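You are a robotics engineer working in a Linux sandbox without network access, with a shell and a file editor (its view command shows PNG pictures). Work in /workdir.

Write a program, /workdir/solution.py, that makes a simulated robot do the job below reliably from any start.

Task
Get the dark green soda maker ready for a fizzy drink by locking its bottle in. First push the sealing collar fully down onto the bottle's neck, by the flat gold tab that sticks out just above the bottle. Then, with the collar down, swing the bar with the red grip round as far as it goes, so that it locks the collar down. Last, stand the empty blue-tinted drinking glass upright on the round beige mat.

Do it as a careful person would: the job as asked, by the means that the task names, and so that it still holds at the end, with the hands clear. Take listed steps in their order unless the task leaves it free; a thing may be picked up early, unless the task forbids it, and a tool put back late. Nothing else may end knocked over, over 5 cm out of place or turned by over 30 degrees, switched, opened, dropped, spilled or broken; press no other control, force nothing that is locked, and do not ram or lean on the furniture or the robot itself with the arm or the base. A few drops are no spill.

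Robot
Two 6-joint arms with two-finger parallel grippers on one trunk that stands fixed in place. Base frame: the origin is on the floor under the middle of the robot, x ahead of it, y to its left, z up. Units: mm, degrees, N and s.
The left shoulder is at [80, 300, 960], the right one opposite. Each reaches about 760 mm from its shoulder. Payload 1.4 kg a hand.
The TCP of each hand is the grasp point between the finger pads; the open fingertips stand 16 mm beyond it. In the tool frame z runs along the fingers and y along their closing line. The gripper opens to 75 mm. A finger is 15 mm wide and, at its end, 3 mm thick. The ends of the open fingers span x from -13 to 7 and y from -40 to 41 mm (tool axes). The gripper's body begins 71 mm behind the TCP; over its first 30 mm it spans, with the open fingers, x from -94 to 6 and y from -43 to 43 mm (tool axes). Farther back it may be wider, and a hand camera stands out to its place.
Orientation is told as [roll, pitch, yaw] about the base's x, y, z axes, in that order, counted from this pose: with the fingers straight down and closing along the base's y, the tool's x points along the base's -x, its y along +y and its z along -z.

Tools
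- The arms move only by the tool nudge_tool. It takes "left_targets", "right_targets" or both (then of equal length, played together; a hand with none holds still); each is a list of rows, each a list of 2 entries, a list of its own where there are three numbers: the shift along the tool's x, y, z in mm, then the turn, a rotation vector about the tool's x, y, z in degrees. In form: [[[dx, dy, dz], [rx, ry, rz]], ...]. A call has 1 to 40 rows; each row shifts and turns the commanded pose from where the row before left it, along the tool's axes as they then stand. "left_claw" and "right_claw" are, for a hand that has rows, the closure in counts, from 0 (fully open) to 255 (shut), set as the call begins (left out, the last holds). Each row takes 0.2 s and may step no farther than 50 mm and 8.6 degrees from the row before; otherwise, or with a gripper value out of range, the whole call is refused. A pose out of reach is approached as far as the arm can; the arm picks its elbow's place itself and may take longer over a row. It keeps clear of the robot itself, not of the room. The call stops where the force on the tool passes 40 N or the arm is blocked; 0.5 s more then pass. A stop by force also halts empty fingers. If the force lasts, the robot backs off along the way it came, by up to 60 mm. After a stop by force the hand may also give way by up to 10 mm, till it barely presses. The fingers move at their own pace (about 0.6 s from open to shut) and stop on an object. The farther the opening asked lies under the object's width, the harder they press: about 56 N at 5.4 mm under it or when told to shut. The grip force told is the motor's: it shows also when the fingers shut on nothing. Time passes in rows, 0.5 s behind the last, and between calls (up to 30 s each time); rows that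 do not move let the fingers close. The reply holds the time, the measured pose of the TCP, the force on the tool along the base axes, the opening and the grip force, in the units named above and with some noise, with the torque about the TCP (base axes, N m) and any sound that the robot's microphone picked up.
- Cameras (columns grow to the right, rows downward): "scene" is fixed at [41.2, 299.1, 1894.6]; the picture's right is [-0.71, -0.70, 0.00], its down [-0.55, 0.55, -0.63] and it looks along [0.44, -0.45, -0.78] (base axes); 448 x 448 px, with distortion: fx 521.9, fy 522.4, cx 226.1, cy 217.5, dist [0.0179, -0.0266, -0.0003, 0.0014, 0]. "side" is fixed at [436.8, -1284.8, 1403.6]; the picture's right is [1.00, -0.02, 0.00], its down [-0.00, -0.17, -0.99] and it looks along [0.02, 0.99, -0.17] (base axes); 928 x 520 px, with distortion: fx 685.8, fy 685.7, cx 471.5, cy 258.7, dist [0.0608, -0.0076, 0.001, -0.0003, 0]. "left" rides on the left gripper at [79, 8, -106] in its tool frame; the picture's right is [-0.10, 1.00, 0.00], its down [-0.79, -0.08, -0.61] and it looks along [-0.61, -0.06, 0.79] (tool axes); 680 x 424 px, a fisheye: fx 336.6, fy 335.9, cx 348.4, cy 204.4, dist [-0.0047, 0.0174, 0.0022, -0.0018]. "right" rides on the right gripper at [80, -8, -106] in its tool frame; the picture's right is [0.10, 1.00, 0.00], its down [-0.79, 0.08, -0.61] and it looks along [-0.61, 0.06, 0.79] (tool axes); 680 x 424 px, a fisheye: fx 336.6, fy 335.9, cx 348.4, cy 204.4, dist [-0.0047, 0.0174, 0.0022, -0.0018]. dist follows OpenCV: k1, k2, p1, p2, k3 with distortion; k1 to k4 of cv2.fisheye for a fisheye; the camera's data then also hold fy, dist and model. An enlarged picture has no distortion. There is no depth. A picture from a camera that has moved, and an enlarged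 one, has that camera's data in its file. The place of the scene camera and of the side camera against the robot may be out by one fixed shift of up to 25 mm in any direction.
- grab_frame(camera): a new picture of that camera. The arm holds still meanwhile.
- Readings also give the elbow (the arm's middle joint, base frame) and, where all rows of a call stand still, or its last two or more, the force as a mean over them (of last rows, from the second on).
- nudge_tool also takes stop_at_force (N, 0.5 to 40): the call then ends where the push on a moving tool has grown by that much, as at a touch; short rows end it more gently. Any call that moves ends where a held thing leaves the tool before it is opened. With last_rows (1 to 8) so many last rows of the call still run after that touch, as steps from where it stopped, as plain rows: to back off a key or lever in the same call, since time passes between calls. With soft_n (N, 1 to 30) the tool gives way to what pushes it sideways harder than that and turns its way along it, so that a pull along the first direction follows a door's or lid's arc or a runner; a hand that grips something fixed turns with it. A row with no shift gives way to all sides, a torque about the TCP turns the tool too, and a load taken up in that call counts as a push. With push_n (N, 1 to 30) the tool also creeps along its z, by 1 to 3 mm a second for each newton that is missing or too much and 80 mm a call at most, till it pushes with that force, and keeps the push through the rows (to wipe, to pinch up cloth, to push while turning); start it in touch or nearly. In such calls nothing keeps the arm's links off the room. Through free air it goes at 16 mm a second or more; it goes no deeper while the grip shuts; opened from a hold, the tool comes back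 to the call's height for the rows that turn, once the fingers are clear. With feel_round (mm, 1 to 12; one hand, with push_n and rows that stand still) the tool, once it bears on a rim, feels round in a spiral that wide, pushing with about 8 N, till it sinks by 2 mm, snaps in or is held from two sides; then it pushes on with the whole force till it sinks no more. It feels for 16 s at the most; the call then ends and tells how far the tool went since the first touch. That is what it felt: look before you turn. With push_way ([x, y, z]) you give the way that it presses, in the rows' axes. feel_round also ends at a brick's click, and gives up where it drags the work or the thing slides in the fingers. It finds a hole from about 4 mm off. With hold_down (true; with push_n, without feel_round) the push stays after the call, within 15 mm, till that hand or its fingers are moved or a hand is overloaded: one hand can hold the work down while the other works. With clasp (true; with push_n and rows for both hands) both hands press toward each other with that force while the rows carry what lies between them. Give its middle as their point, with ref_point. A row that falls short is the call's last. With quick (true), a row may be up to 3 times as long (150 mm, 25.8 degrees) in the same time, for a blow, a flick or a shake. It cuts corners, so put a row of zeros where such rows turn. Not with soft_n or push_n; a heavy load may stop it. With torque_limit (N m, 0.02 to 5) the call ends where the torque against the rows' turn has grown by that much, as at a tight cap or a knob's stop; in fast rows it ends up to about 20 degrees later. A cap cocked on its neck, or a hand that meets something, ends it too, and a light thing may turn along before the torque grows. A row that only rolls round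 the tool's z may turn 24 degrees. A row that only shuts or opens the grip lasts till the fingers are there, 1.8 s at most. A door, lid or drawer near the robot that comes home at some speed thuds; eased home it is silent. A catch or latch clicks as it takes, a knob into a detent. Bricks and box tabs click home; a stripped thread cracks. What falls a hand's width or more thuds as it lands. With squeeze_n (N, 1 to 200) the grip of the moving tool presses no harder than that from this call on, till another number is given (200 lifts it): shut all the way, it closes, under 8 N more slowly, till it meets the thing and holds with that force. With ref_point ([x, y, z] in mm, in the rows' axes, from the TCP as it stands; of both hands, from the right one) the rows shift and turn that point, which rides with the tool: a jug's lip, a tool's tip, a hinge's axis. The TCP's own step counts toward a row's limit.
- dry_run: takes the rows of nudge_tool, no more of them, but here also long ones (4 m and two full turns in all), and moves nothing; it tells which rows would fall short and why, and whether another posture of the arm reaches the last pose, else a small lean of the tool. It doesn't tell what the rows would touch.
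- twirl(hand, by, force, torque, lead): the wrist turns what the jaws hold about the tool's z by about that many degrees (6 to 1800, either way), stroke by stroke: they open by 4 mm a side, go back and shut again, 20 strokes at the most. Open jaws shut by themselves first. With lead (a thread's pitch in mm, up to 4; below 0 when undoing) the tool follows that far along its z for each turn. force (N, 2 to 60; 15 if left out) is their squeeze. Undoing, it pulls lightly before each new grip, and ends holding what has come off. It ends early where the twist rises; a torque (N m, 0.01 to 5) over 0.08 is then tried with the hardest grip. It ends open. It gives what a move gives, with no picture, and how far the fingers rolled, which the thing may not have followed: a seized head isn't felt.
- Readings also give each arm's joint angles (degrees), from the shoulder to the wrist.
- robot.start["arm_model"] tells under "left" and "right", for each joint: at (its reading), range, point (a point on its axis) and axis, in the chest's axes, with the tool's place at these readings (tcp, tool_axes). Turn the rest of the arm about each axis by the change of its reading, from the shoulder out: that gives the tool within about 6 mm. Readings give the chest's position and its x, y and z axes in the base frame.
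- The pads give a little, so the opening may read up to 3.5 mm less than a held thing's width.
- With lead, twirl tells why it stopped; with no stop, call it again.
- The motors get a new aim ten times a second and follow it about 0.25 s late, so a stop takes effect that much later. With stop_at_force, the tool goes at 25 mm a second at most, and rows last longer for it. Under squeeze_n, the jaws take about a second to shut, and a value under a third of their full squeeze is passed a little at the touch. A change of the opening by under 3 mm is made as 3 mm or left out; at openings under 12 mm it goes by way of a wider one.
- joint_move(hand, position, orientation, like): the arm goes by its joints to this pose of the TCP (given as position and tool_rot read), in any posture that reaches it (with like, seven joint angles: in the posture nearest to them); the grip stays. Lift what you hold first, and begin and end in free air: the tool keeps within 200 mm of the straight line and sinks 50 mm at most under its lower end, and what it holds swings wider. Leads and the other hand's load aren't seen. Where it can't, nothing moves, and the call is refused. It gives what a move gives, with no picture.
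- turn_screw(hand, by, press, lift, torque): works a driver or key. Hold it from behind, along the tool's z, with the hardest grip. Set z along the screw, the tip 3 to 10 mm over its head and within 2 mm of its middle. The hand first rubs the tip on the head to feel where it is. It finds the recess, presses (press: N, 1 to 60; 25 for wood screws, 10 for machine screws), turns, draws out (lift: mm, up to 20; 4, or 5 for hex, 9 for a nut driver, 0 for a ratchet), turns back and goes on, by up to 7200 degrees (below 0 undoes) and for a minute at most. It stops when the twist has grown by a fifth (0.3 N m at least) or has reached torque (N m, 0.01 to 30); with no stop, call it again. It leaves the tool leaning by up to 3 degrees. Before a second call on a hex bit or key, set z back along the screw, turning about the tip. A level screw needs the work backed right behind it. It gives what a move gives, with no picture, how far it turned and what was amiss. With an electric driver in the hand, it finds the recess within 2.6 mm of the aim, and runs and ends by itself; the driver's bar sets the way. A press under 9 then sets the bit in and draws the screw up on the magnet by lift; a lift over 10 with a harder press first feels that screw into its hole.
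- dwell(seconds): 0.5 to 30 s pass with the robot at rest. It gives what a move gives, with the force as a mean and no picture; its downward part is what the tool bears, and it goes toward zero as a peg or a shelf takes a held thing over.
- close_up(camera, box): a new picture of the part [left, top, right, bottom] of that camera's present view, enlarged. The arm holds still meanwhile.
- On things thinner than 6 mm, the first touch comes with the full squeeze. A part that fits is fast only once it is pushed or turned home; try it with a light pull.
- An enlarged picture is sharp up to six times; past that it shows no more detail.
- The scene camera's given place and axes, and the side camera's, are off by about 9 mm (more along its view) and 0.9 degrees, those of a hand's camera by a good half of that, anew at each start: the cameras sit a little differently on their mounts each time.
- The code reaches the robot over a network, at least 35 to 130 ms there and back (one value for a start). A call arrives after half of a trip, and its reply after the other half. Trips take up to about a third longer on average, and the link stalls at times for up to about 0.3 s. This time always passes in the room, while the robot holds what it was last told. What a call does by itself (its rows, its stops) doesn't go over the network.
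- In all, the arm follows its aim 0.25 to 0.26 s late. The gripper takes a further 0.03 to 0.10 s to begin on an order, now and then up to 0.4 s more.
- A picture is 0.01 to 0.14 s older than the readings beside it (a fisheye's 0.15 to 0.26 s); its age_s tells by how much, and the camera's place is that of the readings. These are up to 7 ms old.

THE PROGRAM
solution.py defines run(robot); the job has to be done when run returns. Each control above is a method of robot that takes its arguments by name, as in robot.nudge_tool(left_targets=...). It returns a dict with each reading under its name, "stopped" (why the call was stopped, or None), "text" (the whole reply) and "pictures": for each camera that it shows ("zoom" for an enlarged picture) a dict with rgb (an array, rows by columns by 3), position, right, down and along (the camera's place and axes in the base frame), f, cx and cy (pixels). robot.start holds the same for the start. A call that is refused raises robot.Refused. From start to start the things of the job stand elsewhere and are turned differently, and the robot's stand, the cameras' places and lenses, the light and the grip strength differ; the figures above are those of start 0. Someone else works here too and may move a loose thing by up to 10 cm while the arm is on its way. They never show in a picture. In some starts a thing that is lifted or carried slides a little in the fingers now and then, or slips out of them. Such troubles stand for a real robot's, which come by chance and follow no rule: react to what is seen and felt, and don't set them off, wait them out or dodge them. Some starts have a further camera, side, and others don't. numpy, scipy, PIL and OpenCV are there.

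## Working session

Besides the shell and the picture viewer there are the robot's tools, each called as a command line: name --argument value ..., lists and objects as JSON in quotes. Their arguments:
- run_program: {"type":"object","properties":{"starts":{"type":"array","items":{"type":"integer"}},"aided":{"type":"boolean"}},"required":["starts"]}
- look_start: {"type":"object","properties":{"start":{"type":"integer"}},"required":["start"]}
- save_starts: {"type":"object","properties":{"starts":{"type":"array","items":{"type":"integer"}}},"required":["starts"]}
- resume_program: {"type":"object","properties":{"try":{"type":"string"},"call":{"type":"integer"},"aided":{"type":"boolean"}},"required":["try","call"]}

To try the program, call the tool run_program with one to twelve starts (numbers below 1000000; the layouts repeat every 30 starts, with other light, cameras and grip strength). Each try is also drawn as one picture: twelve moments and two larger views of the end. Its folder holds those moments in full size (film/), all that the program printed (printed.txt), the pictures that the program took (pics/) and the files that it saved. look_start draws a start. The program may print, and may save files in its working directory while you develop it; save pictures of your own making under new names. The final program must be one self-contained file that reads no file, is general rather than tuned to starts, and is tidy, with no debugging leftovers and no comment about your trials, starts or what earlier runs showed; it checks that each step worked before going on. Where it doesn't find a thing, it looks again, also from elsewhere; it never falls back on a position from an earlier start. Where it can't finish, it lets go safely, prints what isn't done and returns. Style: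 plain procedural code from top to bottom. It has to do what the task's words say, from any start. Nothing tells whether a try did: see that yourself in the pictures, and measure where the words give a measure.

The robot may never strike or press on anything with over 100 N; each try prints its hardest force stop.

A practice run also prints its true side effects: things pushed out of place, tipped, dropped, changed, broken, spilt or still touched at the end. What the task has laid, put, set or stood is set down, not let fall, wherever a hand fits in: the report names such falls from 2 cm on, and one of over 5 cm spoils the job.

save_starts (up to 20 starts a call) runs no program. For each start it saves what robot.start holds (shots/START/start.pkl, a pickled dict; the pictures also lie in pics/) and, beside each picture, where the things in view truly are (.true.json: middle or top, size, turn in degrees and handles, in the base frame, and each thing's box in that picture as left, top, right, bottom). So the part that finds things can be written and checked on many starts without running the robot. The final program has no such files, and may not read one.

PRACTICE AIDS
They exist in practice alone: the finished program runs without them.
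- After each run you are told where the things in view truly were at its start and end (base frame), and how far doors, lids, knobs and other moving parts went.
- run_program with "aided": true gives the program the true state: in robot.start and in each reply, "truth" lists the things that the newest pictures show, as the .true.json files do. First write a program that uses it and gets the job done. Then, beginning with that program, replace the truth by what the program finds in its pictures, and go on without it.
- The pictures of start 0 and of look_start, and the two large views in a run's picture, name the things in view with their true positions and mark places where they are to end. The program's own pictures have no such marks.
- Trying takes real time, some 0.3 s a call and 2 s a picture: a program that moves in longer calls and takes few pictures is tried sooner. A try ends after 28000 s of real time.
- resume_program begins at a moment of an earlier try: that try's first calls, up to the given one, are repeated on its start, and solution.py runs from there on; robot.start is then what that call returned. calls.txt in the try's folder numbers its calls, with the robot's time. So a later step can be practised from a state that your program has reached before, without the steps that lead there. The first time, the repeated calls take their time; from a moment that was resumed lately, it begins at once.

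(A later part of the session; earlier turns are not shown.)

```bash
cd /workdir && cat src/f_maker.py
```

```text
# ---------------------------------------------------------------- the soda maker

def maker_pose(state, point, yaw):
    """A level tool pose given in the maker's frame, as the arm has to be told it."""
    return on_maker(state, point), turn(-state[TILT]) @ tool_axes(state[YAW] + yaw, 0)


def bite_pose(state, angle, depth=8.0):
    """The fingers along the bar: their pads on the red grip, their tips on the bar behind it."""
    point = BAR_PIVOT + (BAR_LENGTH - depth) * heading(BAR_REST - angle) + BITE_HEIGHT * UP
    return maker_pose(state, point, BAR_REST - 180 - angle)


def hand_for_maker(state):
    return max(SIDE, key=lambda hand: min(joint_margin(inverse(hand, *bite_pose(state, a))) for a in (0, 35)))


def reaching_axes(hand, point, dip):
    """Tool axes that point from the shoulder to a place, dipping as steeply as the arm allows up to dip."""
    yaw = bearing(point - arm_base(hand))
    for dip in np.arange(dip, -1, -2.0):
        if joint_margin(inverse(hand, point, tool_axes(yaw, dip))) > 18:
            break
    return tool_axes(yaw, dip)


def sight_maker(job, hand, belief, spans, turned=0.3):
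    """Measure the maker with its collar and bar, wherever in their travel those two stand."""
    view = hand_view(job, hand)
    loose = belief["covariance"] + spread(2 * turned, 0, 0, turned, 3, 8)
    found = sight(job, hand, "soda maker", dict(belief, covariance=loose), spans, view)
    if found is None:
        return None
    state = found["state"].copy()
    for index, values in ((BAR, np.linspace(0, BAR_SWING, 17)), (COLLAR, np.linspace(0, COLLAR_TRAVEL, 3))):
        trials = [np.where(np.arange(9) == index, value, state) for value in values]
        state = max(trials, key=lambda trial: scan(view, maker_outline, trial, ZERO[None], 3)[0])
    return fit(view, maker_outline, state, state, found["covariance"] + spread(1, 1, 0.3, 0.3, 3, 8), 6)


def view_maker(job, hand, belief=None):
    """Stand the open hand before the maker and measure it; from other places too if that fails."""
    places = [(55, 0, 30), (110, 0, 25), (150, -30, 0), (150, 30, 40)]
    for back, aside, up in places[belief is None:]:
        state = job["soda maker"] if belief is None else belief["state"]
        spot = on_maker(state, TAB_SPOT + aside * Y)
        tcp = spot - back * heading(bearing(spot - arm_base(hand))) + up * UP
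        travel(job, hand, inverse(hand, tcp, reaching_axes(hand, tcp, 16 if back < 100 else 26)))
        if opening(job, hand) < 70:
            grip(job, hand, 75)
        if belief is None:
            found = sight_maker(job, hand, first_belief(job, hand, state, 25, yaw=1.0), (56, 120))
        else:
            found = sight_maker(job, hand, belief, (12, 56, 120))
        if found:
            return found
    raise RuntimeError("the soda maker could not be made out from close by")


def note_maker(job, found):
    job["soda maker"] = np.r_[found["state"][:2], WORKTOP, ZERO, found["state"][YAW:]]


def meet_maker(job, hand):
    """Measure the maker from close by, and bring the fixed cameras into line with that measure."""
    before = job["soda maker"][FOOT]
    found = view_maker(job, hand)
    note_maker(job, found)
    found = view_maker(job, hand, found)
    note_maker(job, found)
    for camera, shift in job["camera shift"].items():
        job["camera shift"][camera] = shift + job["soda maker"][FOOT] - before
    return found


def press_tab(job, hand, state):
    """Set the shut fingertips on the tab and press harder and harder till the collar clicks home."""
    spot = on_maker(state, TAB_SPOT - state[COLLAR] * UP)
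    axes = reaching_axes(hand, spot + 30 * UP, 16)
    touch = spot - axes @ FINGERTIP
    grip(job, hand, 0)
    slide(job, hand, touch + 14 * UP, axes, tolerance=2.5)
    slide(job, hand, touch - 3 * UP, axes, pace=6)
    q = inverse(hand, touch - 6 * UP, axes)
    clicked = False
    for force in np.arange(6, 31, 2.0):
        if not play(job, hand, [q + wind_up(hand, q, -force * UP)]) or length(pose(job, hand)[0] - touch) > 45:
            break
        clicked = heard_click(job)
        if clicked:
            break
    play(job, hand, [q], pace=35)
    slide(job, hand, touch + 20 * UP, axes)
    return clicked


def push_collar_down(job, hand, found):
    for _ in range(3):
        clicked = press_tab(job, hand, found["state"])
        found = view_maker(job, hand, found)
        note_maker(job, found)
        if found["state"][COLLAR] > (0.4 if clicked else 0.8) * COLLAR_TRAVEL:
            return found
    raise RuntimeError("the collar does not stay down")


def line_up(job, hand, found, tcp, axes):
    """Stand the open fingers a little short of a pose on the maker, and measure it anew from there."""
    travel(job, hand, inverse(hand, tcp - 58 * axes[:, 2], axes))
    if opening(job, hand) < 70:
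        grip(job, hand, 75)
    return sight_maker(job, hand, found, (12, 56), turned=3) or view_maker(job, hand, found)


def twist_bar(job, hand, found, depth, weight):
    """Bite the bar and turn it most of the way with the wrist, bearing down on it meanwhile.

    A plain push on the grip would slide the free-standing maker round instead.
    """
    found = line_up(job, hand, found, *bite_pose(found["state"], found["state"][BAR]))
    state = found["state"]
    tcp, axes = bite_pose(state, state[BAR], depth)
    grip(job, hand, 32)
    slide(job, hand, tcp - 35 * axes[:, 2], axes, tolerance=1.5)
    slide(job, hand, tcp, axes, pace=8, tolerance=1.0)
    grip(job, hand, 0)
    if 7 < opening(job, hand) < 18:
        for angle in np.arange(state[BAR], BAR_SWING + 2, 5.4):
            q = inverse(hand, *bite_pose(state, angle, depth))
            if not play(job, hand, [q + wind_up(hand, q, -weight * UP)], pace=20):
                break
            arm = (on_maker(state, BAR_PIVOT) - pose(job, hand)[0]) @ turn(UP, state[YAW])
            reached = BAR_REST - 180 - bearing(arm)
            found = dict(found, state=np.r_[found["state"][:BAR], reached])
            seen = reached < 29 and sight_maker(job, hand, found, (12,), turned=4)
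            if seen:
                found = dict(seen, state=np.r_[seen["state"][:BAR], reached + seen["state"][YAW] - state[YAW]])
            if not seen or abs(seen["state"][YAW] - state[YAW]) > 4:
                break
        play(job, hand, [joints(job, hand)])
    grip(job, hand, 24)
    back_out(job, hand, 60)
    return found


def clamp_pose(state, aside):
    """The fingers either side of the tab and the bar's end."""
    return maker_pose(state, [-66, aside, BITE_HEIGHT], 0)


def squeeze_bar_home(job, hand, state):
    """Shut the fingers on the bar's end and the tab's far edge. True if that brought the bar to its stop."""
    parts = maker_parts(state)
    tcp, axes = clamp_pose(state, (parts["grip"][0][1] + parts["tab"][1][1]) / 2)
    slide(job, hand, tcp - 42 * axes[:, 2], axes, tolerance=1.5)
    slide(job, hand, tcp, axes, pace=8, tolerance=1.5)
    play(job, hand, [inverse(hand, *clamp_pose(state, -3))], pace=4, rest=5, squeeze_n=25, **{hand + "_claw": 255})
    clicked = heard_click(job)
    grip(job, hand, 0, squeeze=30)
    home = clicked or heard_click(job) or 42 < opening(job, hand) < 47
    grip(job, hand, 75)
    back_out(job, hand, 60)
    return home


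def lock_bar(job, hand, found):
    first_yaw = found["state"][YAW]
    for depth, weight in ((8, 7), (5, 12), (3, 16), (6, 16), (3, 16), (6, 16)):
        home = False
        if found["state"][BAR] > 26.5:
            home = squeeze_bar_home(job, hand, found["state"])
        elif abs(found["state"][YAW] - first_yaw) < 15:
            found = twist_bar(job, hand, found, depth, weight)
        else:
            break
        found = line_up(job, hand, found, *clamp_pose(found["state"], -14))
        note_maker(job, found)
        if home and found["state"][BAR] > BAR_SWING - 3:
            draw_in(job, hand)
            return
    raise RuntimeError("the bar does not go round to its stop")
```

```bash
cd /workdir && cat src/g_glass.py src/h_run.py src/z_debug.py build.sh
```

```text
# ---------------------------------------------------------------- the glass

def hold_height(dip):
    """How far up the glass is gripped: high enough for the camera under the hand to clear the worktop."""
    return np.clip(97 * np.cos(np.radians(dip)) - 108 * np.sin(np.radians(dip)) + 25, 68, 93)


def hold_pose(hand, foot, dip, skew):
    """The tool round a glass with this foot, its fingers turned by skew from the line out of the shoulder."""
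    yaw = bearing(foot - arm_base(hand)) + skew
    short = 10 * ramp(dip, 14, 8)
    return foot + hold_height(dip) * UP - short * heading(yaw), tool_axes(yaw, dip)


def best_skew(job, hand, foot, dip):
    """The least skew at which the hand gets to a glass at this place with room to spare, or None."""
    for skew in (0, 12, -12, 25, -25, 40, -40):
        tcp, axes = hold_pose(hand, foot, dip, skew)
        postures = [inverse(hand, tcp + shift, axes) for shift in (ZERO, LIFT * UP, -70 * axes[:, 2])]
        if all(joint_margin(q) > min(dip - 5, 12) and clearance(job, hand, q, False) > min(dip - 2, 20) for q in postures):
            return skew
    return None


def plan_leg(job):
    """Hand, dip and skew to take the glass with, and where to hand it on if that hand can't reach the mat."""
    glass, mat = job["glass"][FOOT], job["mat"][FOOT]
    hands = sorted(SIDE, key=lambda hand: length(glass - arm_base(hand)))
    for dip in (35, 30, 25, 20):
        for hand in hands:
            skew = best_skew(job, hand, glass, dip)
            if skew is not None and best_skew(job, hand, mat, dip) is not None:
                return hand, dip, skew
    for dip in (35, 30, 25, 20, 16, 13, 10, 8, 6):
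        for hand in hands:
            skew = best_skew(job, hand, glass, dip)
            if skew is not None:
                return hand, dip, skew
    if length((glass - arm_base(hands[0]))[:2]) > 735:
        return hands[0], 6, 0
    raise RuntimeError("no hand can get at the glass")


def relay_spot(job, hand, dip):
    """A free place before the soda maker where the other hand can take the glass over."""
    for spot in on_maker(job["soda maker"], [[x, y, 0] for x in (-165, -205) for y in (0, 50, -50, 100, -100, -160)]):
        if (length(spot - job["mat"][FOOT]) > MAT_RADIUS + GLASS_RADIUS + 15
                and best_skew(job, hand, spot, dip) is not None
                and joint_margin(inverse(other(hand), *hold_pose(other(hand), spot, 20, 0))) > 12):
            return spot
    return None


def sight_glass(job, hand):
    """Measure the glass with this hand's camera from above and before it."""
    foot = job["glass"][FOOT]
    for back, up in ((130, 160), (190, 200)):
        tcp = foot - back * heading(bearing(foot - arm_base(hand))) + up * UP
        travel(job, hand, inverse(hand, tcp, reaching_axes(hand, tcp, 50)))
        if opening(job, hand) < 70:
            grip(job, hand, 75)
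        found = sight(job, hand, "glass", first_belief(job, hand, job["glass"], 15), (30, 120))
        if found:
            job["glass"] = standing_at(found["state"])
            return found
    return None


def holding(job, hand):
    return 55 < opening(job, hand) < 74.5


def take_glass(job, hand, dip, skew, found):
    """Slide the open fingers round the glass and shut them. False if it is not where it was seen."""
    for back in (75, 48):
        tcp, axes = hold_pose(hand, found["state"][FOOT], dip, skew)
        tcp = tcp - back * heading(bearing(axes[:, 2])) + 0.3 * back * UP
        if back == 75:
            travel(job, hand, inverse(hand, tcp, axes))
        else:
            slide(job, hand, tcp, axes, pace=10, tolerance=2)
        found = sight(job, hand, "glass", found, (15,))
        if found is None:
            back_out(job, hand, 40)
            return False
        job["glass"] = standing_at(found["state"])
    tcp, axes = hold_pose(hand, found["state"][FOOT], dip, skew)
    slide(job, hand, tcp - 42 * axes[:, 2], axes, pace=10, tolerance=1.5)
    slide(job, hand, tcp, axes, pace=6, tolerance=3)
    grip(job, hand, 0, squeeze=25)
    if not holding(job, hand):
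        let_go(job, hand)
        return False
    return True


def let_go(job, hand):
    play(job, hand, [joints(job, hand)])
    grip(job, hand, 75)
    back_out(job, hand, 85)


def carry_path(job, hand, places, dip, skews):
    """Postures that carry the glass through these places, and the least gap to anything on the way."""
    feet = np.vstack([np.linspace(a, b, int(length(b - a) / 20) + 2)[1:] for a, b in zip(places, places[1:])])
    path = [inverse(hand, *hold_pose(hand, foot, dip, skew)) for foot, skew in zip(feet, np.linspace(*skews, len(feet)))]
    gaps = [maker_distance(job["soda maker"], feet + height * UP).min() - GLASS_RADIUS for height in (-LIFT, 50)]
    gaps += [clearance(job, hand, q, False) - 100 * (joint_margin(q) < 0) for q in path]
    return path, min(gaps)


def carry(job, hand, start, goal, dip, skews):
    """Carry the lifted glass to above a place, round the front of the maker. False if that ended early."""
    best = None
    for corners in ([], [(-135, 110)], [(-135, -110)], [(-135, 110), (-135, -110)], [(-170, 135), (-170, -135)]):
        lane = [on_maker(job["soda maker"], [x, y, goal[2] - WORKTOP]) for x, y in corners]
        lane.sort(key=lambda place: length(place - start))
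        path, gap = carry_path(job, hand, [start] + lane + [goal], dip, skews)
        if best is None or gap > best[1] + 3:
            best = (path, gap)
        if gap > 30:
            break
    return play(job, hand, [q + wind_up(hand, q, GLASS_WEIGHT * UP) for q in best[0]], pace=25) and holding(job, hand)


def borne_load(job, hand):
    """The weight on the hand, told from how far the wrist sags under its command."""
    q = joints(job, hand)
    return (job[hand]["command"] - q)[3] / wind_up(hand, q, UP)[3]


def set_down(job, hand, tcp, axes):
    """Lower the glass till it stands, and let it go."""
    slide(job, hand, tcp, axes, pace=5, load=GLASS_WEIGHT)
    for lower in (0, 8, 16, 24):
        slide(job, hand, tcp - lower * UP, axes, pace=6)
        if borne_load(job, hand) < 0.4 * GLASS_WEIGHT:
            break
    let_go(job, hand)


def move_glass(job, hand, dip, skew):
    """Bring the gripped glass to the mat, or else to where the other hand can take it over."""
    tcp, axes = pose(job, hand)
    level = (tcp[2] - hold_height(dip) - WORKTOP) * UP
    here = job["glass"][FOOT]
    going = slide(job, hand, tcp + LIFT * UP, axes, pace=8, tolerance=3, load=GLASS_WEIGHT)
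    for _ in range(3):
        goal = job["mat"][FOOT]
        if best_skew(job, hand, goal, dip) is None:
            goal = relay_spot(job, hand, dip)
        if not going or goal is None or length(goal - here) < 12:
            break
        skews = (skew, best_skew(job, hand, goal, dip))
        going = carry(job, hand, here + level + LIFT * UP, goal + level + LIFT * UP, dip, skews)
        here, skew = goal, skews[1]
        hand_view(job, hand)
        seen = search_fixed(job, "mat") if going else None
        if seen is not None:
            job["mat"] = seen
    over, axes = pose(job, hand)
    job["glass"] = standing_at(over)
    if holding(job, hand):
        set_down(job, hand, np.r_[over[:2], tcp[2] + MAT_HEIGHT], tool_axes(bearing(axes[:, 2]), dip))
    else:
        let_go(job, hand)


def stand_glass_on_mat(job):
    for _ in range(8):
        find(job, "mat", ("right", "left"))
        find(job, "glass")
        if length(job["glass"][FOOT] - job["mat"][FOOT]) < 25:
            return
        hand = plan_leg(job)[0]
        found = sight_glass(job, hand)
        if found:
            taker, dip, skew = plan_leg(job)
            if taker == hand and take_glass(job, hand, dip, skew, found):
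                move_glass(job, hand, dip, skew)
        draw_in(job, hand)
    raise RuntimeError("the glass could not be brought to the mat")


# ---------------------------------------------------------------- the job

def run(robot):
    job = {"robot": robot, "reply": robot.start, "camera shift": {}, "soda maker": None, "glass": None, "mat": None}
    for hand in SIDE:
        job[hand] = {"command": joints(job, hand), "anchored": False, "tilt": ZERO,
                     "mount quality": 0.0, "mount shift": ZERO, "mount tilt": ZERO}
        calibrate_mount(job, hand, robot.start["pictures"][hand])
    for hand in SIDE:
        anchor(job, hand)
        play(job, hand, [drawn_in(hand, job[hand]["command"][0]), drawn_in(hand, 10 * SIDE[hand])])
    find_maker(job)
    hand = hand_for_maker(job["soda maker"])
    found = push_collar_down(job, hand, meet_maker(job, hand))
    lock_bar(job, hand, found)
    stand_glass_on_mat(job)


# ---- development wrapper
import pickle as _pk, sys as _sys, traceback as _tb
np.set_printoptions(precision=1, suppress=True, linewidth=200)
_LOG = []; _OUT = []; _JOB = {}
def _p(*a): _OUT.append(' '.join(str(x) for x in a))
def _tr(job):
    T = {t['name']: t for t in job['reply'].get('truth', [])}
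    g = T.get('water glass'); o = ''
    if 'soda maker sealing collar' in T and not _JOB.get('g'): o += ' col %s' % T['soda maker sealing collar']['now']
    if 'soda maker lock bar' in T and not _JOB.get('g'): o += ' bar %s piv %s' % (T['soda maker lock bar']['now'], T['soda maker lock bar']['pivot'][:2])
    if 'soda maker' in T and not _JOB.get('g'): o += ' yaw %s' % (T['soda maker']['yaw'] + 90)
    if 'soda maker lock bar' in T and _JOB.get('g'): o += ' piv %s' % T['soda maker lock bar']['pivot'][:2]
    if g and _JOB.get('g'): o += ' G %s t%s z%s' % (np.array(g['centre'][:2]), g['tilt'], g['foot_top_z'][0])
    return o
def _who():
    return '/'.join(f.name for f in _tb.extract_stack()[:-2] if f.name in globals() and not f.name.startswith('_') and f.name != 'run')[-24:]
_play = play
def _play2(job, hand, path, *a, **k):
    r = _play(job, hand, path, *a, **k); o = job['reply']; _JOB['g'] = job['glass'] is not None
    extra = [l for l in o['text'].split('\n') if not l.startswith(('left_', 'right_', 'time_s', 'chest')) and 'joints allow' not in l]
    _p(' mv', o['time_s'], _who(), hand[0], pose(job, hand)[0], 'dq', job[hand]['command'] - joints(job, hand), 'F', np.round(o[hand + '_contact_force']).astype(int), 'w', opening(job, hand), _tr(job), extra or '')
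    return r
play = _play2
_mv = make_view
def _mv2(picture, pivot, hidden=None):
    v = _mv(picture, pivot, hidden); v['id'] = len(_LOG); _LOG.append(dict(pic=picture, pivot=pivot, hidden=hidden, fits=[])); return v
make_view = _mv2
_fit = fit
def _fit2(view, outline, state, mean, cov, reach=8.0):
    r = _fit(view, outline, state, mean, cov, reach)
    _LOG[view['id']]['fits'].append(dict(outline=outline.__name__, start=state, mean=mean, cov=cov, reach=reach, res=r, who=_who()))
    _p('FIT', view['id'], _who(), outline.__name__[:5], r['state'] if outline.__name__ != 'outline' else (r['state'] - mean)[:6], 'q %.2f' % r['quality'], ' '.join('%s %d/%d' % (k, 100 * r['matched'][k], 100 * r['shown'][k]) for k in r['shown']))
    return r
fit = _fit2
_run = run
def run(robot):
    try: _run(robot)
    except Exception: _p(_tb.format_exc()); print(_tb.format_exc()[-500:])
    finally:
        _pk.dump(_LOG, open('log.pkl', 'wb')); open('log.txt', 'w').write('\n'.join(_OUT) + '\n')
#!/bin/sh
cd /workdir
if [ "$1" = final ]; then cat src/[a-y]_*.py > solution.py; else cat src/[a-z]_*.py > solution.py; fi
python3 -m py_compile solution.py && wc -l solution.py
```

```bash
cd /workdir && ls dev runs runs/013* && cat dev/lg.py dev/show.py dev/t10.py dev/t12.py dev/lib.py dev/summ.py exp.sh
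```

```text
dev:
cam.py
dims.py
e1.py
e2.py
e3.py
exp_lib.py
fing.py
kin.py
lg.py
lib.py
show.py
summ.py
t1.py
t10.py
t11.py
t12.py
t2.py
t3.py
t4.py
t5.py
t6.py
t7.py
t8.py
t9.py
v1.py

runs:
003_start14
003_start19
004_start0
005_start0
006_start0
006_start22
007_start0
008_start0
009_start3
010_start18
010_start3
010_start5
010_start8
011_start3
011_start5
011_start8
012_start5
012_start8
013_start0
013_start25
013_start3

runs/013_start0:
calls.txt
film
film.png
log.pkl
log.txt
pics
printed.txt
solution.py

runs/013_start25:
calls.txt
film
film.png
log.pkl
log.txt
pics
printed.txt
solution.py

runs/013_start3:
calls.txt
film
film.png
log.pkl
log.txt
pics
printed.txt
solution.py
import sys,re,glob
# compact log: lg.py run from_regex [to_regex]
for r in sorted(glob.glob('runs/'+sys.argv[1]+'/log.txt')):
    on=False; print('==',r)
    for l in open(r):
        if re.search(sys.argv[2],l): on=True
        if on and len(sys.argv)>3 and re.search(sys.argv[3],l): break
        if not on or ('locate' in l and 'maker' in l): continue
        l=re.sub(r'dq \[[^\]]*\] ','',l); l=re.sub(r'\s+',' ',l).replace('[ ','[').replace('. ',' ').replace(' col 8.0','')
        l=re.sub(r'^ mv ([\d.]+) \S*?(\w+(/\w+)?) ',r'\1 \2 ',l); l=re.sub(r'^FIT (\d+) \S+',r'FIT\1',l); l=re.sub(r' button.*','',l)
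        print(l[:200])
import sys; sys.path.insert(0,'/workdir/dev')
from lib import *
# usage: show.py out cols run:id ...
ims=[]
for a in sys.argv[3:]:
    r,i=a.split(':'); L=pickle.load(open(glob.glob(f'runs/{r}/log.pkl')[0],'rb')); l=L[int(i)]
    v=make_view(l['pic'],l['pivot'],l['hidden']); im=(255*(l['pic']['rgb']/255.)**0.7).astype(np.uint8).copy()
    k=float(sys.argv[2]); im=cv2.resize(im,None,fx=k,fy=k,interpolation=cv2.INTER_CUBIC)
    for f in {f['outline']:f for f in l['fits']}.values():
        if f['outline']!='outline': draw(im,v,globals()[f['outline']],f['res']['state'],k=k)
    if k>1: im=im[:424,int(340*k)-340:int(340*k)+340]
    s=424*min(k,1)/im.shape[0]; im=cv2.resize(im,None,fx=s,fy=s); W=int(680*min(k,1)); c=np.zeros((im.shape[0],W,3),np.uint8); c[:,:min(W,im.shape[1])]=im[:,:W]
    cv2.putText(c,a,(5,c.shape[0]-8),0,0.5,(255,255,0),1); ims.append(c)
n=int(sys.argv[1]); ims+=[ims[0]*0]*(-len(ims)%n)
cv2.imwrite('pics/m.png',np.vstack([np.hstack(ims[i:i+n]) for i in range(0,len(ims),n)])[...,::-1])
import sys,time; sys.path.insert(0,'/workdir/dev')
exec(open('dev/lib.py').read())
def play(job,hand,path,**k): job['n']=len(path); return False
for i in range(30):
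    F=feet(truth(i)); t=time.time()
    job={'soda maker':standing_at(F['maker'])+[0,0,0,0,0,0,0,8,40],'glass':standing_at(F['glass']),'mat':standing_at(F['mat']),'reply':{}}
    for h in SIDE:
        p,R,_=forward(h,drawn_in(h,10*SIDE[h])); job['reply'][h+'_position']=p; job['reply'][h+'_tool_rot']=Rotation.from_matrix(R@FINGERS_DOWN).as_euler('xyz',degrees=True)
    o=[]
    for leg in range(2):
        h,dip,skew=plan_leg(job); goal=job['mat'][FOOT]
        if best_skew(job,h,goal,dip) is None: goal=relay_spot(job,h,dip)
        if goal is None: o.append((h,dip,skew,'NONE')); break
        s2=best_skew(job,h,goal,dip); gaps=[]; cp=carry_path
        def carry_path(*a):
            r=cp(*a); gaps.append(round(r[1])); return r
        carry(job,h,job['glass'][FOOT]+LIFT*UP,goal+LIFT*UP,dip,(skew,s2)); carry_path=cp
        o.append((h,dip,skew,s2,gaps)); job['glass']=standing_at(goal)
        if length(goal-job['mat'][FOOT])<1: break
        o.append((goal-F['maker'])[:2].tolist())
    print(i,*o,'%.1f'%(time.time()-t))
import sys; sys.path.insert(0,"dev")
exec(open('dev/lib.py').read())
import sys
# refit all logged glass/mat fits that ended near a good quality
for r in sorted(glob.glob('runs/'+sys.argv[1]+'/log.pkl')):
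    L=pickle.load(open(r,'rb')); print(r)
    for i,l in enumerate(L):
        fs=[f for f in l['fits'] if f['outline']==sys.argv[2]+'_outline']
        if not fs: continue
        view=make_view(l['pic'],l['pivot'],l['hidden']); ol=globals()[fs[0]['outline']]; R=[]
        for f in fs:
            st=scan(view,ol,f['res']['state'],grid((30,30,6),(3,3,3)),3)[1]
            R.append(fit(view,ol,st,np.r_[st[:2],f['mean'][2:]],f['cov'],5))
        g=max(R,key=lambda g:g['quality'])
        if g['quality']>0.4: print(' ',i,l['pic']['rgb'].shape[1],g['state'][:6],'q%.2f'%g['quality'],' '.join('%d/%d'%(100*g['matched'][k],100*g['shown'][k]) for k in g['shown']))
import glob,pickle,json
exec(''.join(open(f).read() for f in sorted(glob.glob('/workdir/src/[a-y]_*.py'))))
from cam import tile
from summ import truth
np.set_printoptions(precision=1,suppress=True,linewidth=170)
def pose_of(reply, hand):
    return np.array(reply[hand + "_position"], float), Rotation.from_euler("xyz", reply[hand + "_tool_rot"], degrees=True).as_matrix() @ FINGERS_DOWN
def draw(im,view,outline,state,col=(0,255,255),k=1):
    v=tilted(view,state[TILT])
    for p in outline(state,v['position']):
        for a in project(v,p['points']): cv2.circle(im,tuple(np.round(a*k+(k-1)/2).astype(int).tolist()),1,col,-1)
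    return im
def feet(T):
    o=np.array(T['soda maker sealing collar']['centre'])+[19,0,0]
    return {k:np.r_[a[:2],935.] for k,a in(('maker',o),('glass',T['water glass']['centre']),('mat',T['round table mat']['centre']))}
import pickle,json,glob,sys
import numpy as np
def truth(i):
    T={}
    for f in glob.glob(f'shots/{i}/pics/*.true.json'):
        for t in json.load(open(f))['things']: T[t['name']]=t
    return T
if __name__=='__main__':
  for i in range(30):
    s=pickle.load(open(f'shots/{i}/start.pkl','rb')); T=truth(i)
    E={'centre':None,'yaw':None,'size':None,'handles':[None],'shut_open':None,'pivot':None,'axis':None,'now':None}
    m=T.get('soda maker',E);c=T.get('soda maker sealing collar',E);b=T.get('soda maker lock bar',E);g=T.get('water glass',E);t=T.get('round table mat',E)
    print(i,len(s['pictures']),'M',m['centre'],m['yaw'],'tab',c['handles'][0],c['shut_open'],'bar',b['handles'][0],b['pivot'],b['shut_open'],b['now'])
    print('   G',g['centre'],g['size'],'mat',t['centre'],t['size'],'L',s['left_position'],'R',s['right_position'],'cam',s['pictures']['scene']['position'],s['pictures']['scene']['f'], s['pictures']['side']['position'] if 'side' in s['pictures'] else None)
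#!/bin/sh
cd /workdir; cat src/[a-g]_*.py $1 src/z_debug.py > solution.py; python3 -m py_compile solution.py && echo ok
```

View /workdir/start0/pics/000_scene.png

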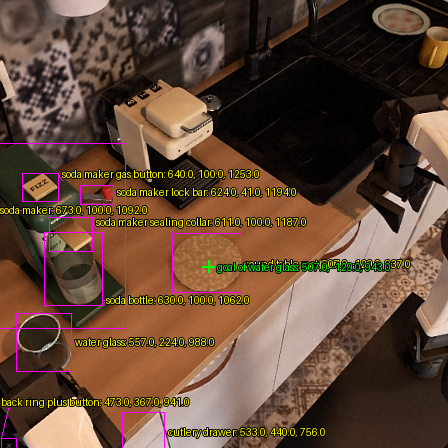

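```bash
cd /workdir && python3 dev/lg.py '013_start0' 'mat_o' | head -90; cat runs/013_start0/printed.txt; python3 dev/t10.py
```

```text
== runs/013_start0/log.txt
FIT17 mat_o [487.3 -128 939 0 0 0 0 0 0 ] q 0.89 mat 88/100 
FIT19 glass [538.7 232.7 935.4 0 0 -0 0 0 0 ] q 0.32 rim 37/100 bottom 37/100 walls 16/100 
FIT20 glass [755.7 104.4 934.9 -0 0 -0 0 0 0 ] q 0.21 rim 10/100 bottom 20/100 walls 41/100 
FIT22 glass [543.1 235.9 935.8 -0 0 0 0 0 0 ] q 0.49 rim 87/100 bottom 4/100 walls 16/100 
FIT23 glass [753.7 -641.1 935 0 -0 0 0 0 0 ] q 0.45 rim 52/100 bottom 0/0 walls 0/29 
100.1 search_by_hand/travel l [233.6 252.3 1150.8] F [0 0 1] w 74.9 bar 40.0 piv [668.0, 79.0] 
FIT24 glass [524.5 224.1 936.6 0.5 -3.7 -0.1 0 0 0 ] q 0.78 rim 93/93 bottom 100/100 walls 16/100 
103.1 sight_glass/travel l [395.6 244 1099.4] F [0 -1 2] w 74.9 G [557 224.] t0 z935.0 
FIT25 glass [540.2 225.8 933.1 1.2 -4 -0.3 0 0 0 ] q 0.78 rim 100/100 bottom 100/100 walls 12/100 
105.9 take_glass/travel l [465.3 235.3 1027.3] F [-1 0 1] w 74.9 G [557 224.] t0 z935.0 
FIT26 glass [540.9 226.5 922.4 0.4 -2.3 0 0 0 0 ] q 0.71 rim 77/100 bottom 91/100 walls 37/100 
107.7 take_glass/slide l [489.5 233.1 1002.4] F [-4 0 -1] w 74.9 G [557 224.] t0 z935.0 
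108.8 slide/settle l [495.3 233.8 1007.1] F [-3 1 2] w 74.9 G [557 224.] t0 z935.0 
FIT27 glass [546.4 227.7 920.7 0.5 -2.4 0.3 0 0 0 ] q 0.68 rim 75/100 bottom 100/100 walls 20/100 
110.2 take_glass/slide l [511.7 232.9 1013 ] F [-3 -1 -2] w 74.9 G [557 224.] t0 z935.0 
112.8 take_glass/slide l [542.3 227.8 986.8] F [-4 0 0] w 74.9 G [557 224.] t0 z935.0 
115.2 take_glass/grip l [543.2 228.4 987.1] F [-4 0 0] w 66.8 G [557 222.] t0 z935.0 
117.3 move_glass/slide l [542.7 228.6 1005.4] F [-1 -1 -5] w 66.8 G [557 223.] t1 z951.0 
118.3 slide/settle l [542.8 228.5 1014.2] F [2 -1 -5] w 66.8 G [557 224.] t0 z961.0 
123.8 move_glass/carry l [488.6 -125.2 1017.8] F [-5 4 -4] w 66.8 G [498 -147.] t1 z961.0 
FIT29 mat_o [469.1 -125.7 935 -0 -0 0 0 0 0 ] q 0.22 mat 11/13 
FIT31 mat_o [681.1 114.3 935.1 0 0 0 0 0 0 ] q 0.33 mat 19/58 
FIT32 mat_o [883 51.1 935 -0 0 0 0 0 0 ] q 0.36 mat 18/41 
FIT33 mat_o [490.4 -133.6 935.5 -0 -0 0 0 0 0 ] q 0.81 mat 41/51 
126.9 set_down/slide l [489.4 -124 996.9] F [1 -1 0] w 66.8 G [498 -146.] t0 z940.0 
128.5 set_down/slide l [489.5 -124.9 995.7] F [0 1 1] w 66.8 G [498 -147.] t0 z940.0 
129.5 set_down/let_go l [490.1 -124.2 995.8] F [-5 4 -1] w 66.8 G [498 -147.] t0 z940.0 
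131.0 let_go/grip l [489.9 -124.3 996.5] F [-4 4 -1] w 74.9 G [498 -147.] t0 z940.0 
133.8 back_out/slide l [444.4 -77.8 1041.4] F [4 -4 2] w 74.9 G [498 -147.] t0 z940.0 
137.9 draw_in/travel l [290 339.1 1141.6] F [2 -1 2] w 74.9 G [498 -147.] t0 z940.0 
FIT34 mat_o [487.8 -128.2 937.5 0 0 -0 0 0 0 ] q 0.69 mat 59/86 
FIT36 mat_o [487.8 -128.1 937.6 0 0 0 0 0 0 ] q 0.74 mat 63/86 
FIT37 mat_o [562.8 -177.1 934.8 -0 -0 -0 0 0 0 ] q 0.24 mat 19/80 
FIT38 mat_o [491.8 -131 937.4 -0 0 0 0 0 0 ] q 0.86 mat 61/70 
FIT39 glass [483.5 -149.8 935.4 -0 -0 0 0 0 0 ] q 0.31 rim 37/100 bottom 41/100 walls 8/100 
FIT41 glass [483.4 -149.9 935.3 -0 -0 0 0 0 0 ] q 0.32 rim 37/100 bottom 37/100 walls 16/100 
FIT42 glass [774.4 -442.8 934.9 -0 -0 0 0 0 0 ] q 0.23 rim 39/100 bottom 12/100 walls 0/100 
FIT43 glass [481 -124.6 936 -0 0 -0 0 0 0 ] q 0.50 rim 72/100 bottom 0/100 walls 54/100 
FIT45 glass [481 -123.6 935.8 -0 0 -0 0 0 0 ] q 0.49 rim 70/100 bottom 0/100 walls 54/100 
FIT46 glass [481.2 -122.9 935.6 -0 0 -0 0 0 0 ] q 0.48 rim 68/100 bottom 0/100 walls 54/100 
143.0 search_by_hand/travel l [233.4 252.8 1149.3] F [0 2 -3] w 74.9 G [498 -147.] t0 z940.0 
FIT47 glass [470.5 -127.4 939.2 0.8 -3.9 -0.1 0 0 0 ] q 0.76 rim 97/100 bottom 79/100 walls 29/100 
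0 ('left', 35, 0, 0, [-12, 32]) 0.0
1 ('left', 35, 0, 0, [18, 38]) [-165.0, 0.0] ('right', 25, 0, 0, [-18, -36, 33]) 0.1
2 ('left', 35, 0, 0, [30, 35]) 0.0
3 ('left', 20, 0, 0, [-66, 26, -48, 26, 44]) 0.1
4 ('left', 20, 0, 12, [-44, -36, -36, 25, 27]) 0.1
5 ('left', 35, 0, 0, [40]) 0.0
6 ('left', 35, 0, 0, [-24, 30]) [-165.0, 0.0] ('right', 35, 0, 0, [-11, -36, 39]) 0.1
7 ('left', 16, 0, 0, [-9, 38]) [-165.0, 0.0] ('right', 35, 0, 0, [46]) 0.1
8 ('left', 35, 0, 0, [-22, 41]) 0.0
9 ('left', 30, 0, 0, [-24, -21, 26, 39]) 0.1
10 ('left', 35, 0, 0, [1, 37]) 0.0
11 ('left', 35, 0, 0, [-59, 2, -36, 32]) 0.1
12 ('left', 35, 0, 0, [26, 27, 39]) 0.1
13 ('left', 35, 0, 0, [-69, -9, -39, 19, 28]) 0.1
14 ('left', 35, 0, 0, [-1, 36]) 0.0
15 ('left', 35, 0, 0, [2, 34]) 0.0
16 ('left', 35, 0, 0, [-6, 42]) 0.0
17 ('left', 35, 0, 0, [26, 26, 40]) 0.1
18 ('right', 35, 0, 0, [-29, 16, -13, 39]) 0.1
19 ('left', 35, 0, 0, [-27, 28, -37, 28, 45]) [-165.0, 0.0] ('right', 35, 0, 0, [-11, -36, 39]) 0.2
20 ('left', 20, 0, 0, [-42, -35, -6, 38]) 0.1
21 ('left', 20, 0, 0, [-67, 29, -42, 29, 48]) 0.1
22 ('right', 35, 0, 0, [-33, -31, 40]) 0.0
23 ('left', 35, 0, 0, [2, 6, 37]) 0.0
24 ('left', 35, 0, 0, [-6, 14, 13, 39]) 0.1
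25 ('left', 6, 0, 0, [-21, 34]) [-165.0, 0.0] ('right', 35, 0, 0, [50]) 0.1
26 ('left', 35, 0, 0, [-34, 25, -20, 39]) 0.1
27 ('left', 35, 0, 0, [-15, 32]) [-165.0, 0.0] ('right', 35, 0, 0, [-18, -36, 33]) 0.1
28 ('left', 30, 0, 0, [-48, -30, -45, 25, 33]) 0.1
29 ('left', 30, 0, 0, [-36, 32]) 0.0
```

```bash
cd /workdir && python3 dev/lg.py '013_start3' 'mat_o' | head -150
```

```text
== runs/013_start3/log.txt
FIT17 mat_o [520.7 -233.7 933.7 0 -0 0 0 0 0 ] q 1.00 mat 77/77 
FIT19 glass [730.5 137.6 935.1 0 -0 0 0 0 0 ] q 0.24 rim 35/100 bottom 20/100 walls 4/100 
FIT20 glass [671.9 108.7 935 -0 0 0 0 0 0 ] q 0.19 rim 29/100 bottom 8/100 walls 8/100 
FIT22 glass [729.3 148.1 935.2 -0 0 -0 0 0 0 ] q 0.32 rim 62/100 bottom 0/100 walls 4/100 
FIT23 glass [834.9 598.4 934.3 0 -0 -0 0 0 0 ] q 0.21 rim 18/100 bottom 25/100 walls 20/100 
91.3 search_by_hand/travel l [234 251.4 1149.9] F [-2 0 -6] w 75.0 bar 40.0 piv [668.0, -22.0] 
FIT24 glass [675.7 180 933 -0.8 -2.9 -0.2 0 0 0 ] q 0.70 rim 77/100 bottom 91/100 walls 33/100 
95.2 sight_glass/travel l [545.1 204.5 1094.1] F [1 0 2] w 75.0 G [726 151.] t0 z935.0 
FIT25 glass [711.8 165.2 932.7 -0.8 -4.3 0.8 0 0 0 ] q 0.76 rim 100/100 bottom 100/100 walls 4/100 
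98.7 take_glass/travel l [637.7 182.5 1012.9] F [0 1 0] w 75.0 G [726 151.] t0 z935.0 
FIT26 glass [717.5 152.4 918.6 -0.3 -3.8 -2.5 0 0 0 ] q 0.66 rim 83/100 bottom 91/100 walls 4/100 
100.7 take_glass/slide l [668.5 167.4 1001.4] F [-6 1 -2] w 75.0 G [726 151.] t0 z935.0 
101.7 slide/settle l [669.5 162.9 1000.2] F [-2 1 0] w 75.0 G [726 151.] t0 z935.0 
FIT27 glass [719.7 147.6 916.7 -0 -3.4 -3.1 0 0 0 ] q 0.69 rim 75/100 bottom 95/100 walls 29/100 
102.9 take_glass/slide l [680.5 160 1004.8] F [-7 2 -2] w 75.0 G [726 151.] t0 z935.0 
103.9 slide/settle l [682.2 156.2 1001.1] F [-6 2 -2] w 75.0 G [726 151.] t0 z935.0 
106.2 take_glass/slide l [717.5 149.8 989.3] F [-6 2 0] w 75.0 G [728 151.] t0 z935.0 
107.2 slide/settle l [720.3 148.5 983.8] F [-8 2 -1] w 75.0 G [728 150.] t0 z935.0 
109.3 take_glass/grip l [720.6 148.8 984.7] F [0 0 0] w 68.6 G [727 148.] t0 z935.0 
111.7 move_glass/slide l [719.2 151 1009 ] F [-4 1 -4] w 68.6 G [727 148.] t0 z956.0 
117.5 move_glass/carry l [471.9 -0.7 1012.9] F [-6 6 -4] w 68.6 G [475 -11.] t1 z962.0 
FIT29 mat_o [520.7 -233.4 933.5 0 -0 -0 0 0 0 ] q 1.00 mat 80/80 
119.6 set_down/slide l [472 -0.1 994.7] F [1 0 0] w 68.6 G [475 -11.] t1 z944.0 
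121.2 set_down/slide l [469.1 1.9 985.5] F [0 1 1] w 68.6 G [472 -9.] t1 z935.0 
122.3 set_down/slide l [470.8 0.9 984.9] F [1 0 3] w 68.6 G [474 -10.] t0 z935.0 
123.3 set_down/let_go l [470.8 1.2 984.9] F [-2 0 0] w 68.6 G [474 -10.] t0 z935.0 
124.6 let_go/grip l [471 1.2 985 ] F [1 -1 -1] w 75.0 G [474 -10.] t0 z935.0 
127.4 back_out/slide l [412.1 44.9 1021.3] F [5 -3 2] w 75.0 G [474 -10.] t0 z935.0 
131.1 draw_in/travel l [286.2 338 1137.3] F [1 -1 -2] w 75.0 G [474 -10.] t0 z935.0 
FIT30 mat_o [520.7 -233.5 933.5 0 -0 0 0 0 0 ] q 1.00 mat 79/79 
FIT31 glass [479.4 -20 936.1 -0 0 0 0 0 0 ] q 0.45 rim 79/100 bottom 8/100 walls 12/100 
FIT33 glass [479.5 -20 936.1 -0 0 0 0 0 0 ] q 0.47 rim 79/100 bottom 12/100 walls 16/100 
FIT34 glass [426.5 632.5 935 0 -0 0 0 0 0 ] q 0.11 rim 22/100 bottom 0/100 walls 0/100 
FIT35 glass [476.5 -18.5 935.3 -0 0 0 0 0 0 ] q 0.46 rim 68/100 bottom 4/100 walls 41/100 
FIT37 glass [477 -18.3 935.3 -0 0 0 0 0 0 ] q 0.41 rim 64/100 bottom 0/100 walls 33/100 
FIT38 glass [477.6 -15.5 934.9 -0 0 0 0 0 0 ] q 0.42 rim 64/100 bottom 0/100 walls 37/100 
134.9 search_by_hand/travel l [231.5 250.8 1148.4] F [0 1 -3] w 75.0 G [474 -10.] t0 z935.0 
FIT39 glass [447.7 9.6 936.9 -1.3 -4.3 -3.2 0 0 0 ] q 0.73 rim 54/54 bottom 100/100 walls 16/100 
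138.2 sight_glass/travel r [343.8 -72.4 1094.3] F [0 -2 -1] w 75.0 G [474 -10.] t0 z935.0 
FIT40 glass [462.1 -18.4 936.5 1.4 -2.8 2.3 0 0 0 ] q 0.76 rim 95/95 bottom 100/100 walls 4/100 
140.7 take_glass/travel r [399.1 -59.1 1025.2] F [3 3 2] w 75.0 G [474 -10.] t0 z935.0 
FIT41 glass [467.7 -23.8 927.8 0.4 -3 0.4 0 0 0 ] q 0.64 rim 66/100 bottom 100/100 walls 20/100 
142.4 take_glass/slide r [423.9 -51.4 1009.2] F [-4 -1 -1] w 75.0 G [474 -10.] t0 z935.0 
143.3 slide/settle r [429 -50.3 1012.5] F [-3 -1 0] w 75.0 G [474 -10.] t0 z935.0 
FIT42 glass [468.1 -20.4 925.4 0.7 -2.1 1.3 0 0 0 ] q 0.61 rim 70/100 bottom 100/100 walls 4/100 
144.6 take_glass/slide r [438.9 -40.3 1018.9] F [-4 -3 -1] w 75.0 G [474 -10.] t0 z935.0 
147.1 take_glass/slide r [464.3 -22.5 992.2] F [-3 -4 -1] w 75.0 G [474 -10.] t0 z935.0 
149.3 take_glass/grip r [464.4 -21.7 992.9] F [-4 -2 0] w 68.0 G [474 -10.] t0 z935.0 
151.4 move_glass/slide r [464.1 -21.6 1011.8] F [1 0 -4] w 68.0 G [473 -10.] t1 z952.0 
152.4 slide/settle r [464.5 -22.5 1020.9] F [0 1 -5] w 68.0 G [473 -10.] t0 z962.0 
155.4 move_glass/carry r [520.3 -233.7 1018.1] F [1 1 -2] w 68.0 G [532 -230.] t0 z960.0 
FIT44 mat_o [520.6 -235.2 934.9 0 -0 0 0 0 0 ] q 0.53 mat 26/27 
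FIT46 mat_o [520.6 -235.3 934.9 0 -0 0 0 0 0 ] q 0.50 mat 25/26 
FIT47 mat_o [826.9 -144.3 935.1 -0 0 -0 0 0 0 ] q 0.16 mat 13/87 
FIT48 mat_o [512.7 -245.9 935.8 -0 0 -0 0 0 0 ] q 0.85 mat 65/76 
157.0 move_glass/carry r [514.3 -244.8 1020.2] F [6 1 0] w 68.0 G [526 -242.] t0 z962.0 
FIT50 mat_o [520.5 -235.6 934.9 -0 -0 0 0 0 0 ] q 0.61 mat 30/30 
FIT52 mat_o [520.5 -235.6 934.9 0 -0 0 0 0 0 ] q 0.58 mat 29/29 
FIT53 mat_o [845.6 -144.1 935 0 0 0 0 0 0 ] q 0.21 mat 20/98 
FIT54 mat_o [512.2 -246.9 935.9 -0 0 -0 0 0 0 ] q 0.79 mat 58/73 
FIT56 mat_o [512.2 -246.8 935.9 -0 0 0 0 0 0 ] q 0.77 mat 56/73 
FIT57 mat_o [378.1 547.4 934.7 0 -0 0 0 0 0 ] q 0.28 mat 13/25 
159.9 set_down/slide r [513.7 -244.6 1002.1] F [4 0 -1] w 68.0 G [526 -243.] t1 z945.0 
161.4 set_down/slide r [512 -245.6 997 ] F [-3 0 0] w 68.0 G [524 -243.] t0 z940.0 
162.4 set_down/let_go r [511.9 -245.4 997 ] F [-2 0 -1] w 68.0 G [524 -243.] t0 z940.0 
163.7 let_go/grip r [511.8 -245.2 997 ] F [0 0 0] w 75.0 G [524 -243.] t0 z940.0 
166.5 back_out/slide r [446.7 -252.7 1048.4] F [3 0 1] w 75.0 G [524 -243.] t0 z940.0 
169.2 draw_in/travel r [287.5 -340.9 1137.4] F [0 3 -3] w 75.0 G [524 -243.] t0 z940.0 
FIT58 mat_o [520.8 -233.8 934 0 -0 0 0 0 0 ] q 0.98 mat 62/63 
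FIT59 glass [532.2 -245.7 935.9 -0 0 0 0 0 0 ] q 0.30 rim 45/100 bottom 12/100 walls 16/100 
FIT61 glass [532.2 -245.7 935.9 -0 0 -0 0 0 0 ] q 0.34 rim 54/100 bottom 12/100 walls 16/100 
FIT62 glass [660.3 94.7 934.8 0 -0 -0 0 0 0 ] q 0.23 rim 25/100 bottom 37/100 walls 4/100 
FIT63 glass [528.2 -245.1 935.2 -0 0 0 0 0 0 ] q 0.31 rim 60/100 bottom 0/100 walls 4/100 
FIT65 glass [532.7 -246.7 934.9 -0 0 0 0 0 0 ] q 0.40 rim 60/100 bottom 0/100 walls 37/100 
FIT66 glass [532 -248.6 935.3 -0 0 -0 0 0 0 ] q 0.40 rim 58/100 bottom 0/100 walls 41/100 
172.0 search_by_hand/travel l [231.5 250.7 1148.5] F [0 2 -3] w 75.0 G [524 -243.] t0 z940.0 
FIT67 glass [499.4 -225.7 937.7 -1.6 -3.9 -2.9 0 0 0 ] q 0.75 rim 89/100 bottom 62/100 walls 58/100 
```

```bash
cd /workdir && rm -f pics/m.png && python3 dev/show.py 2 1 013_start0:28 013_start3:43 013_start0:29 013_start3:44
```

```text
(no output)
```

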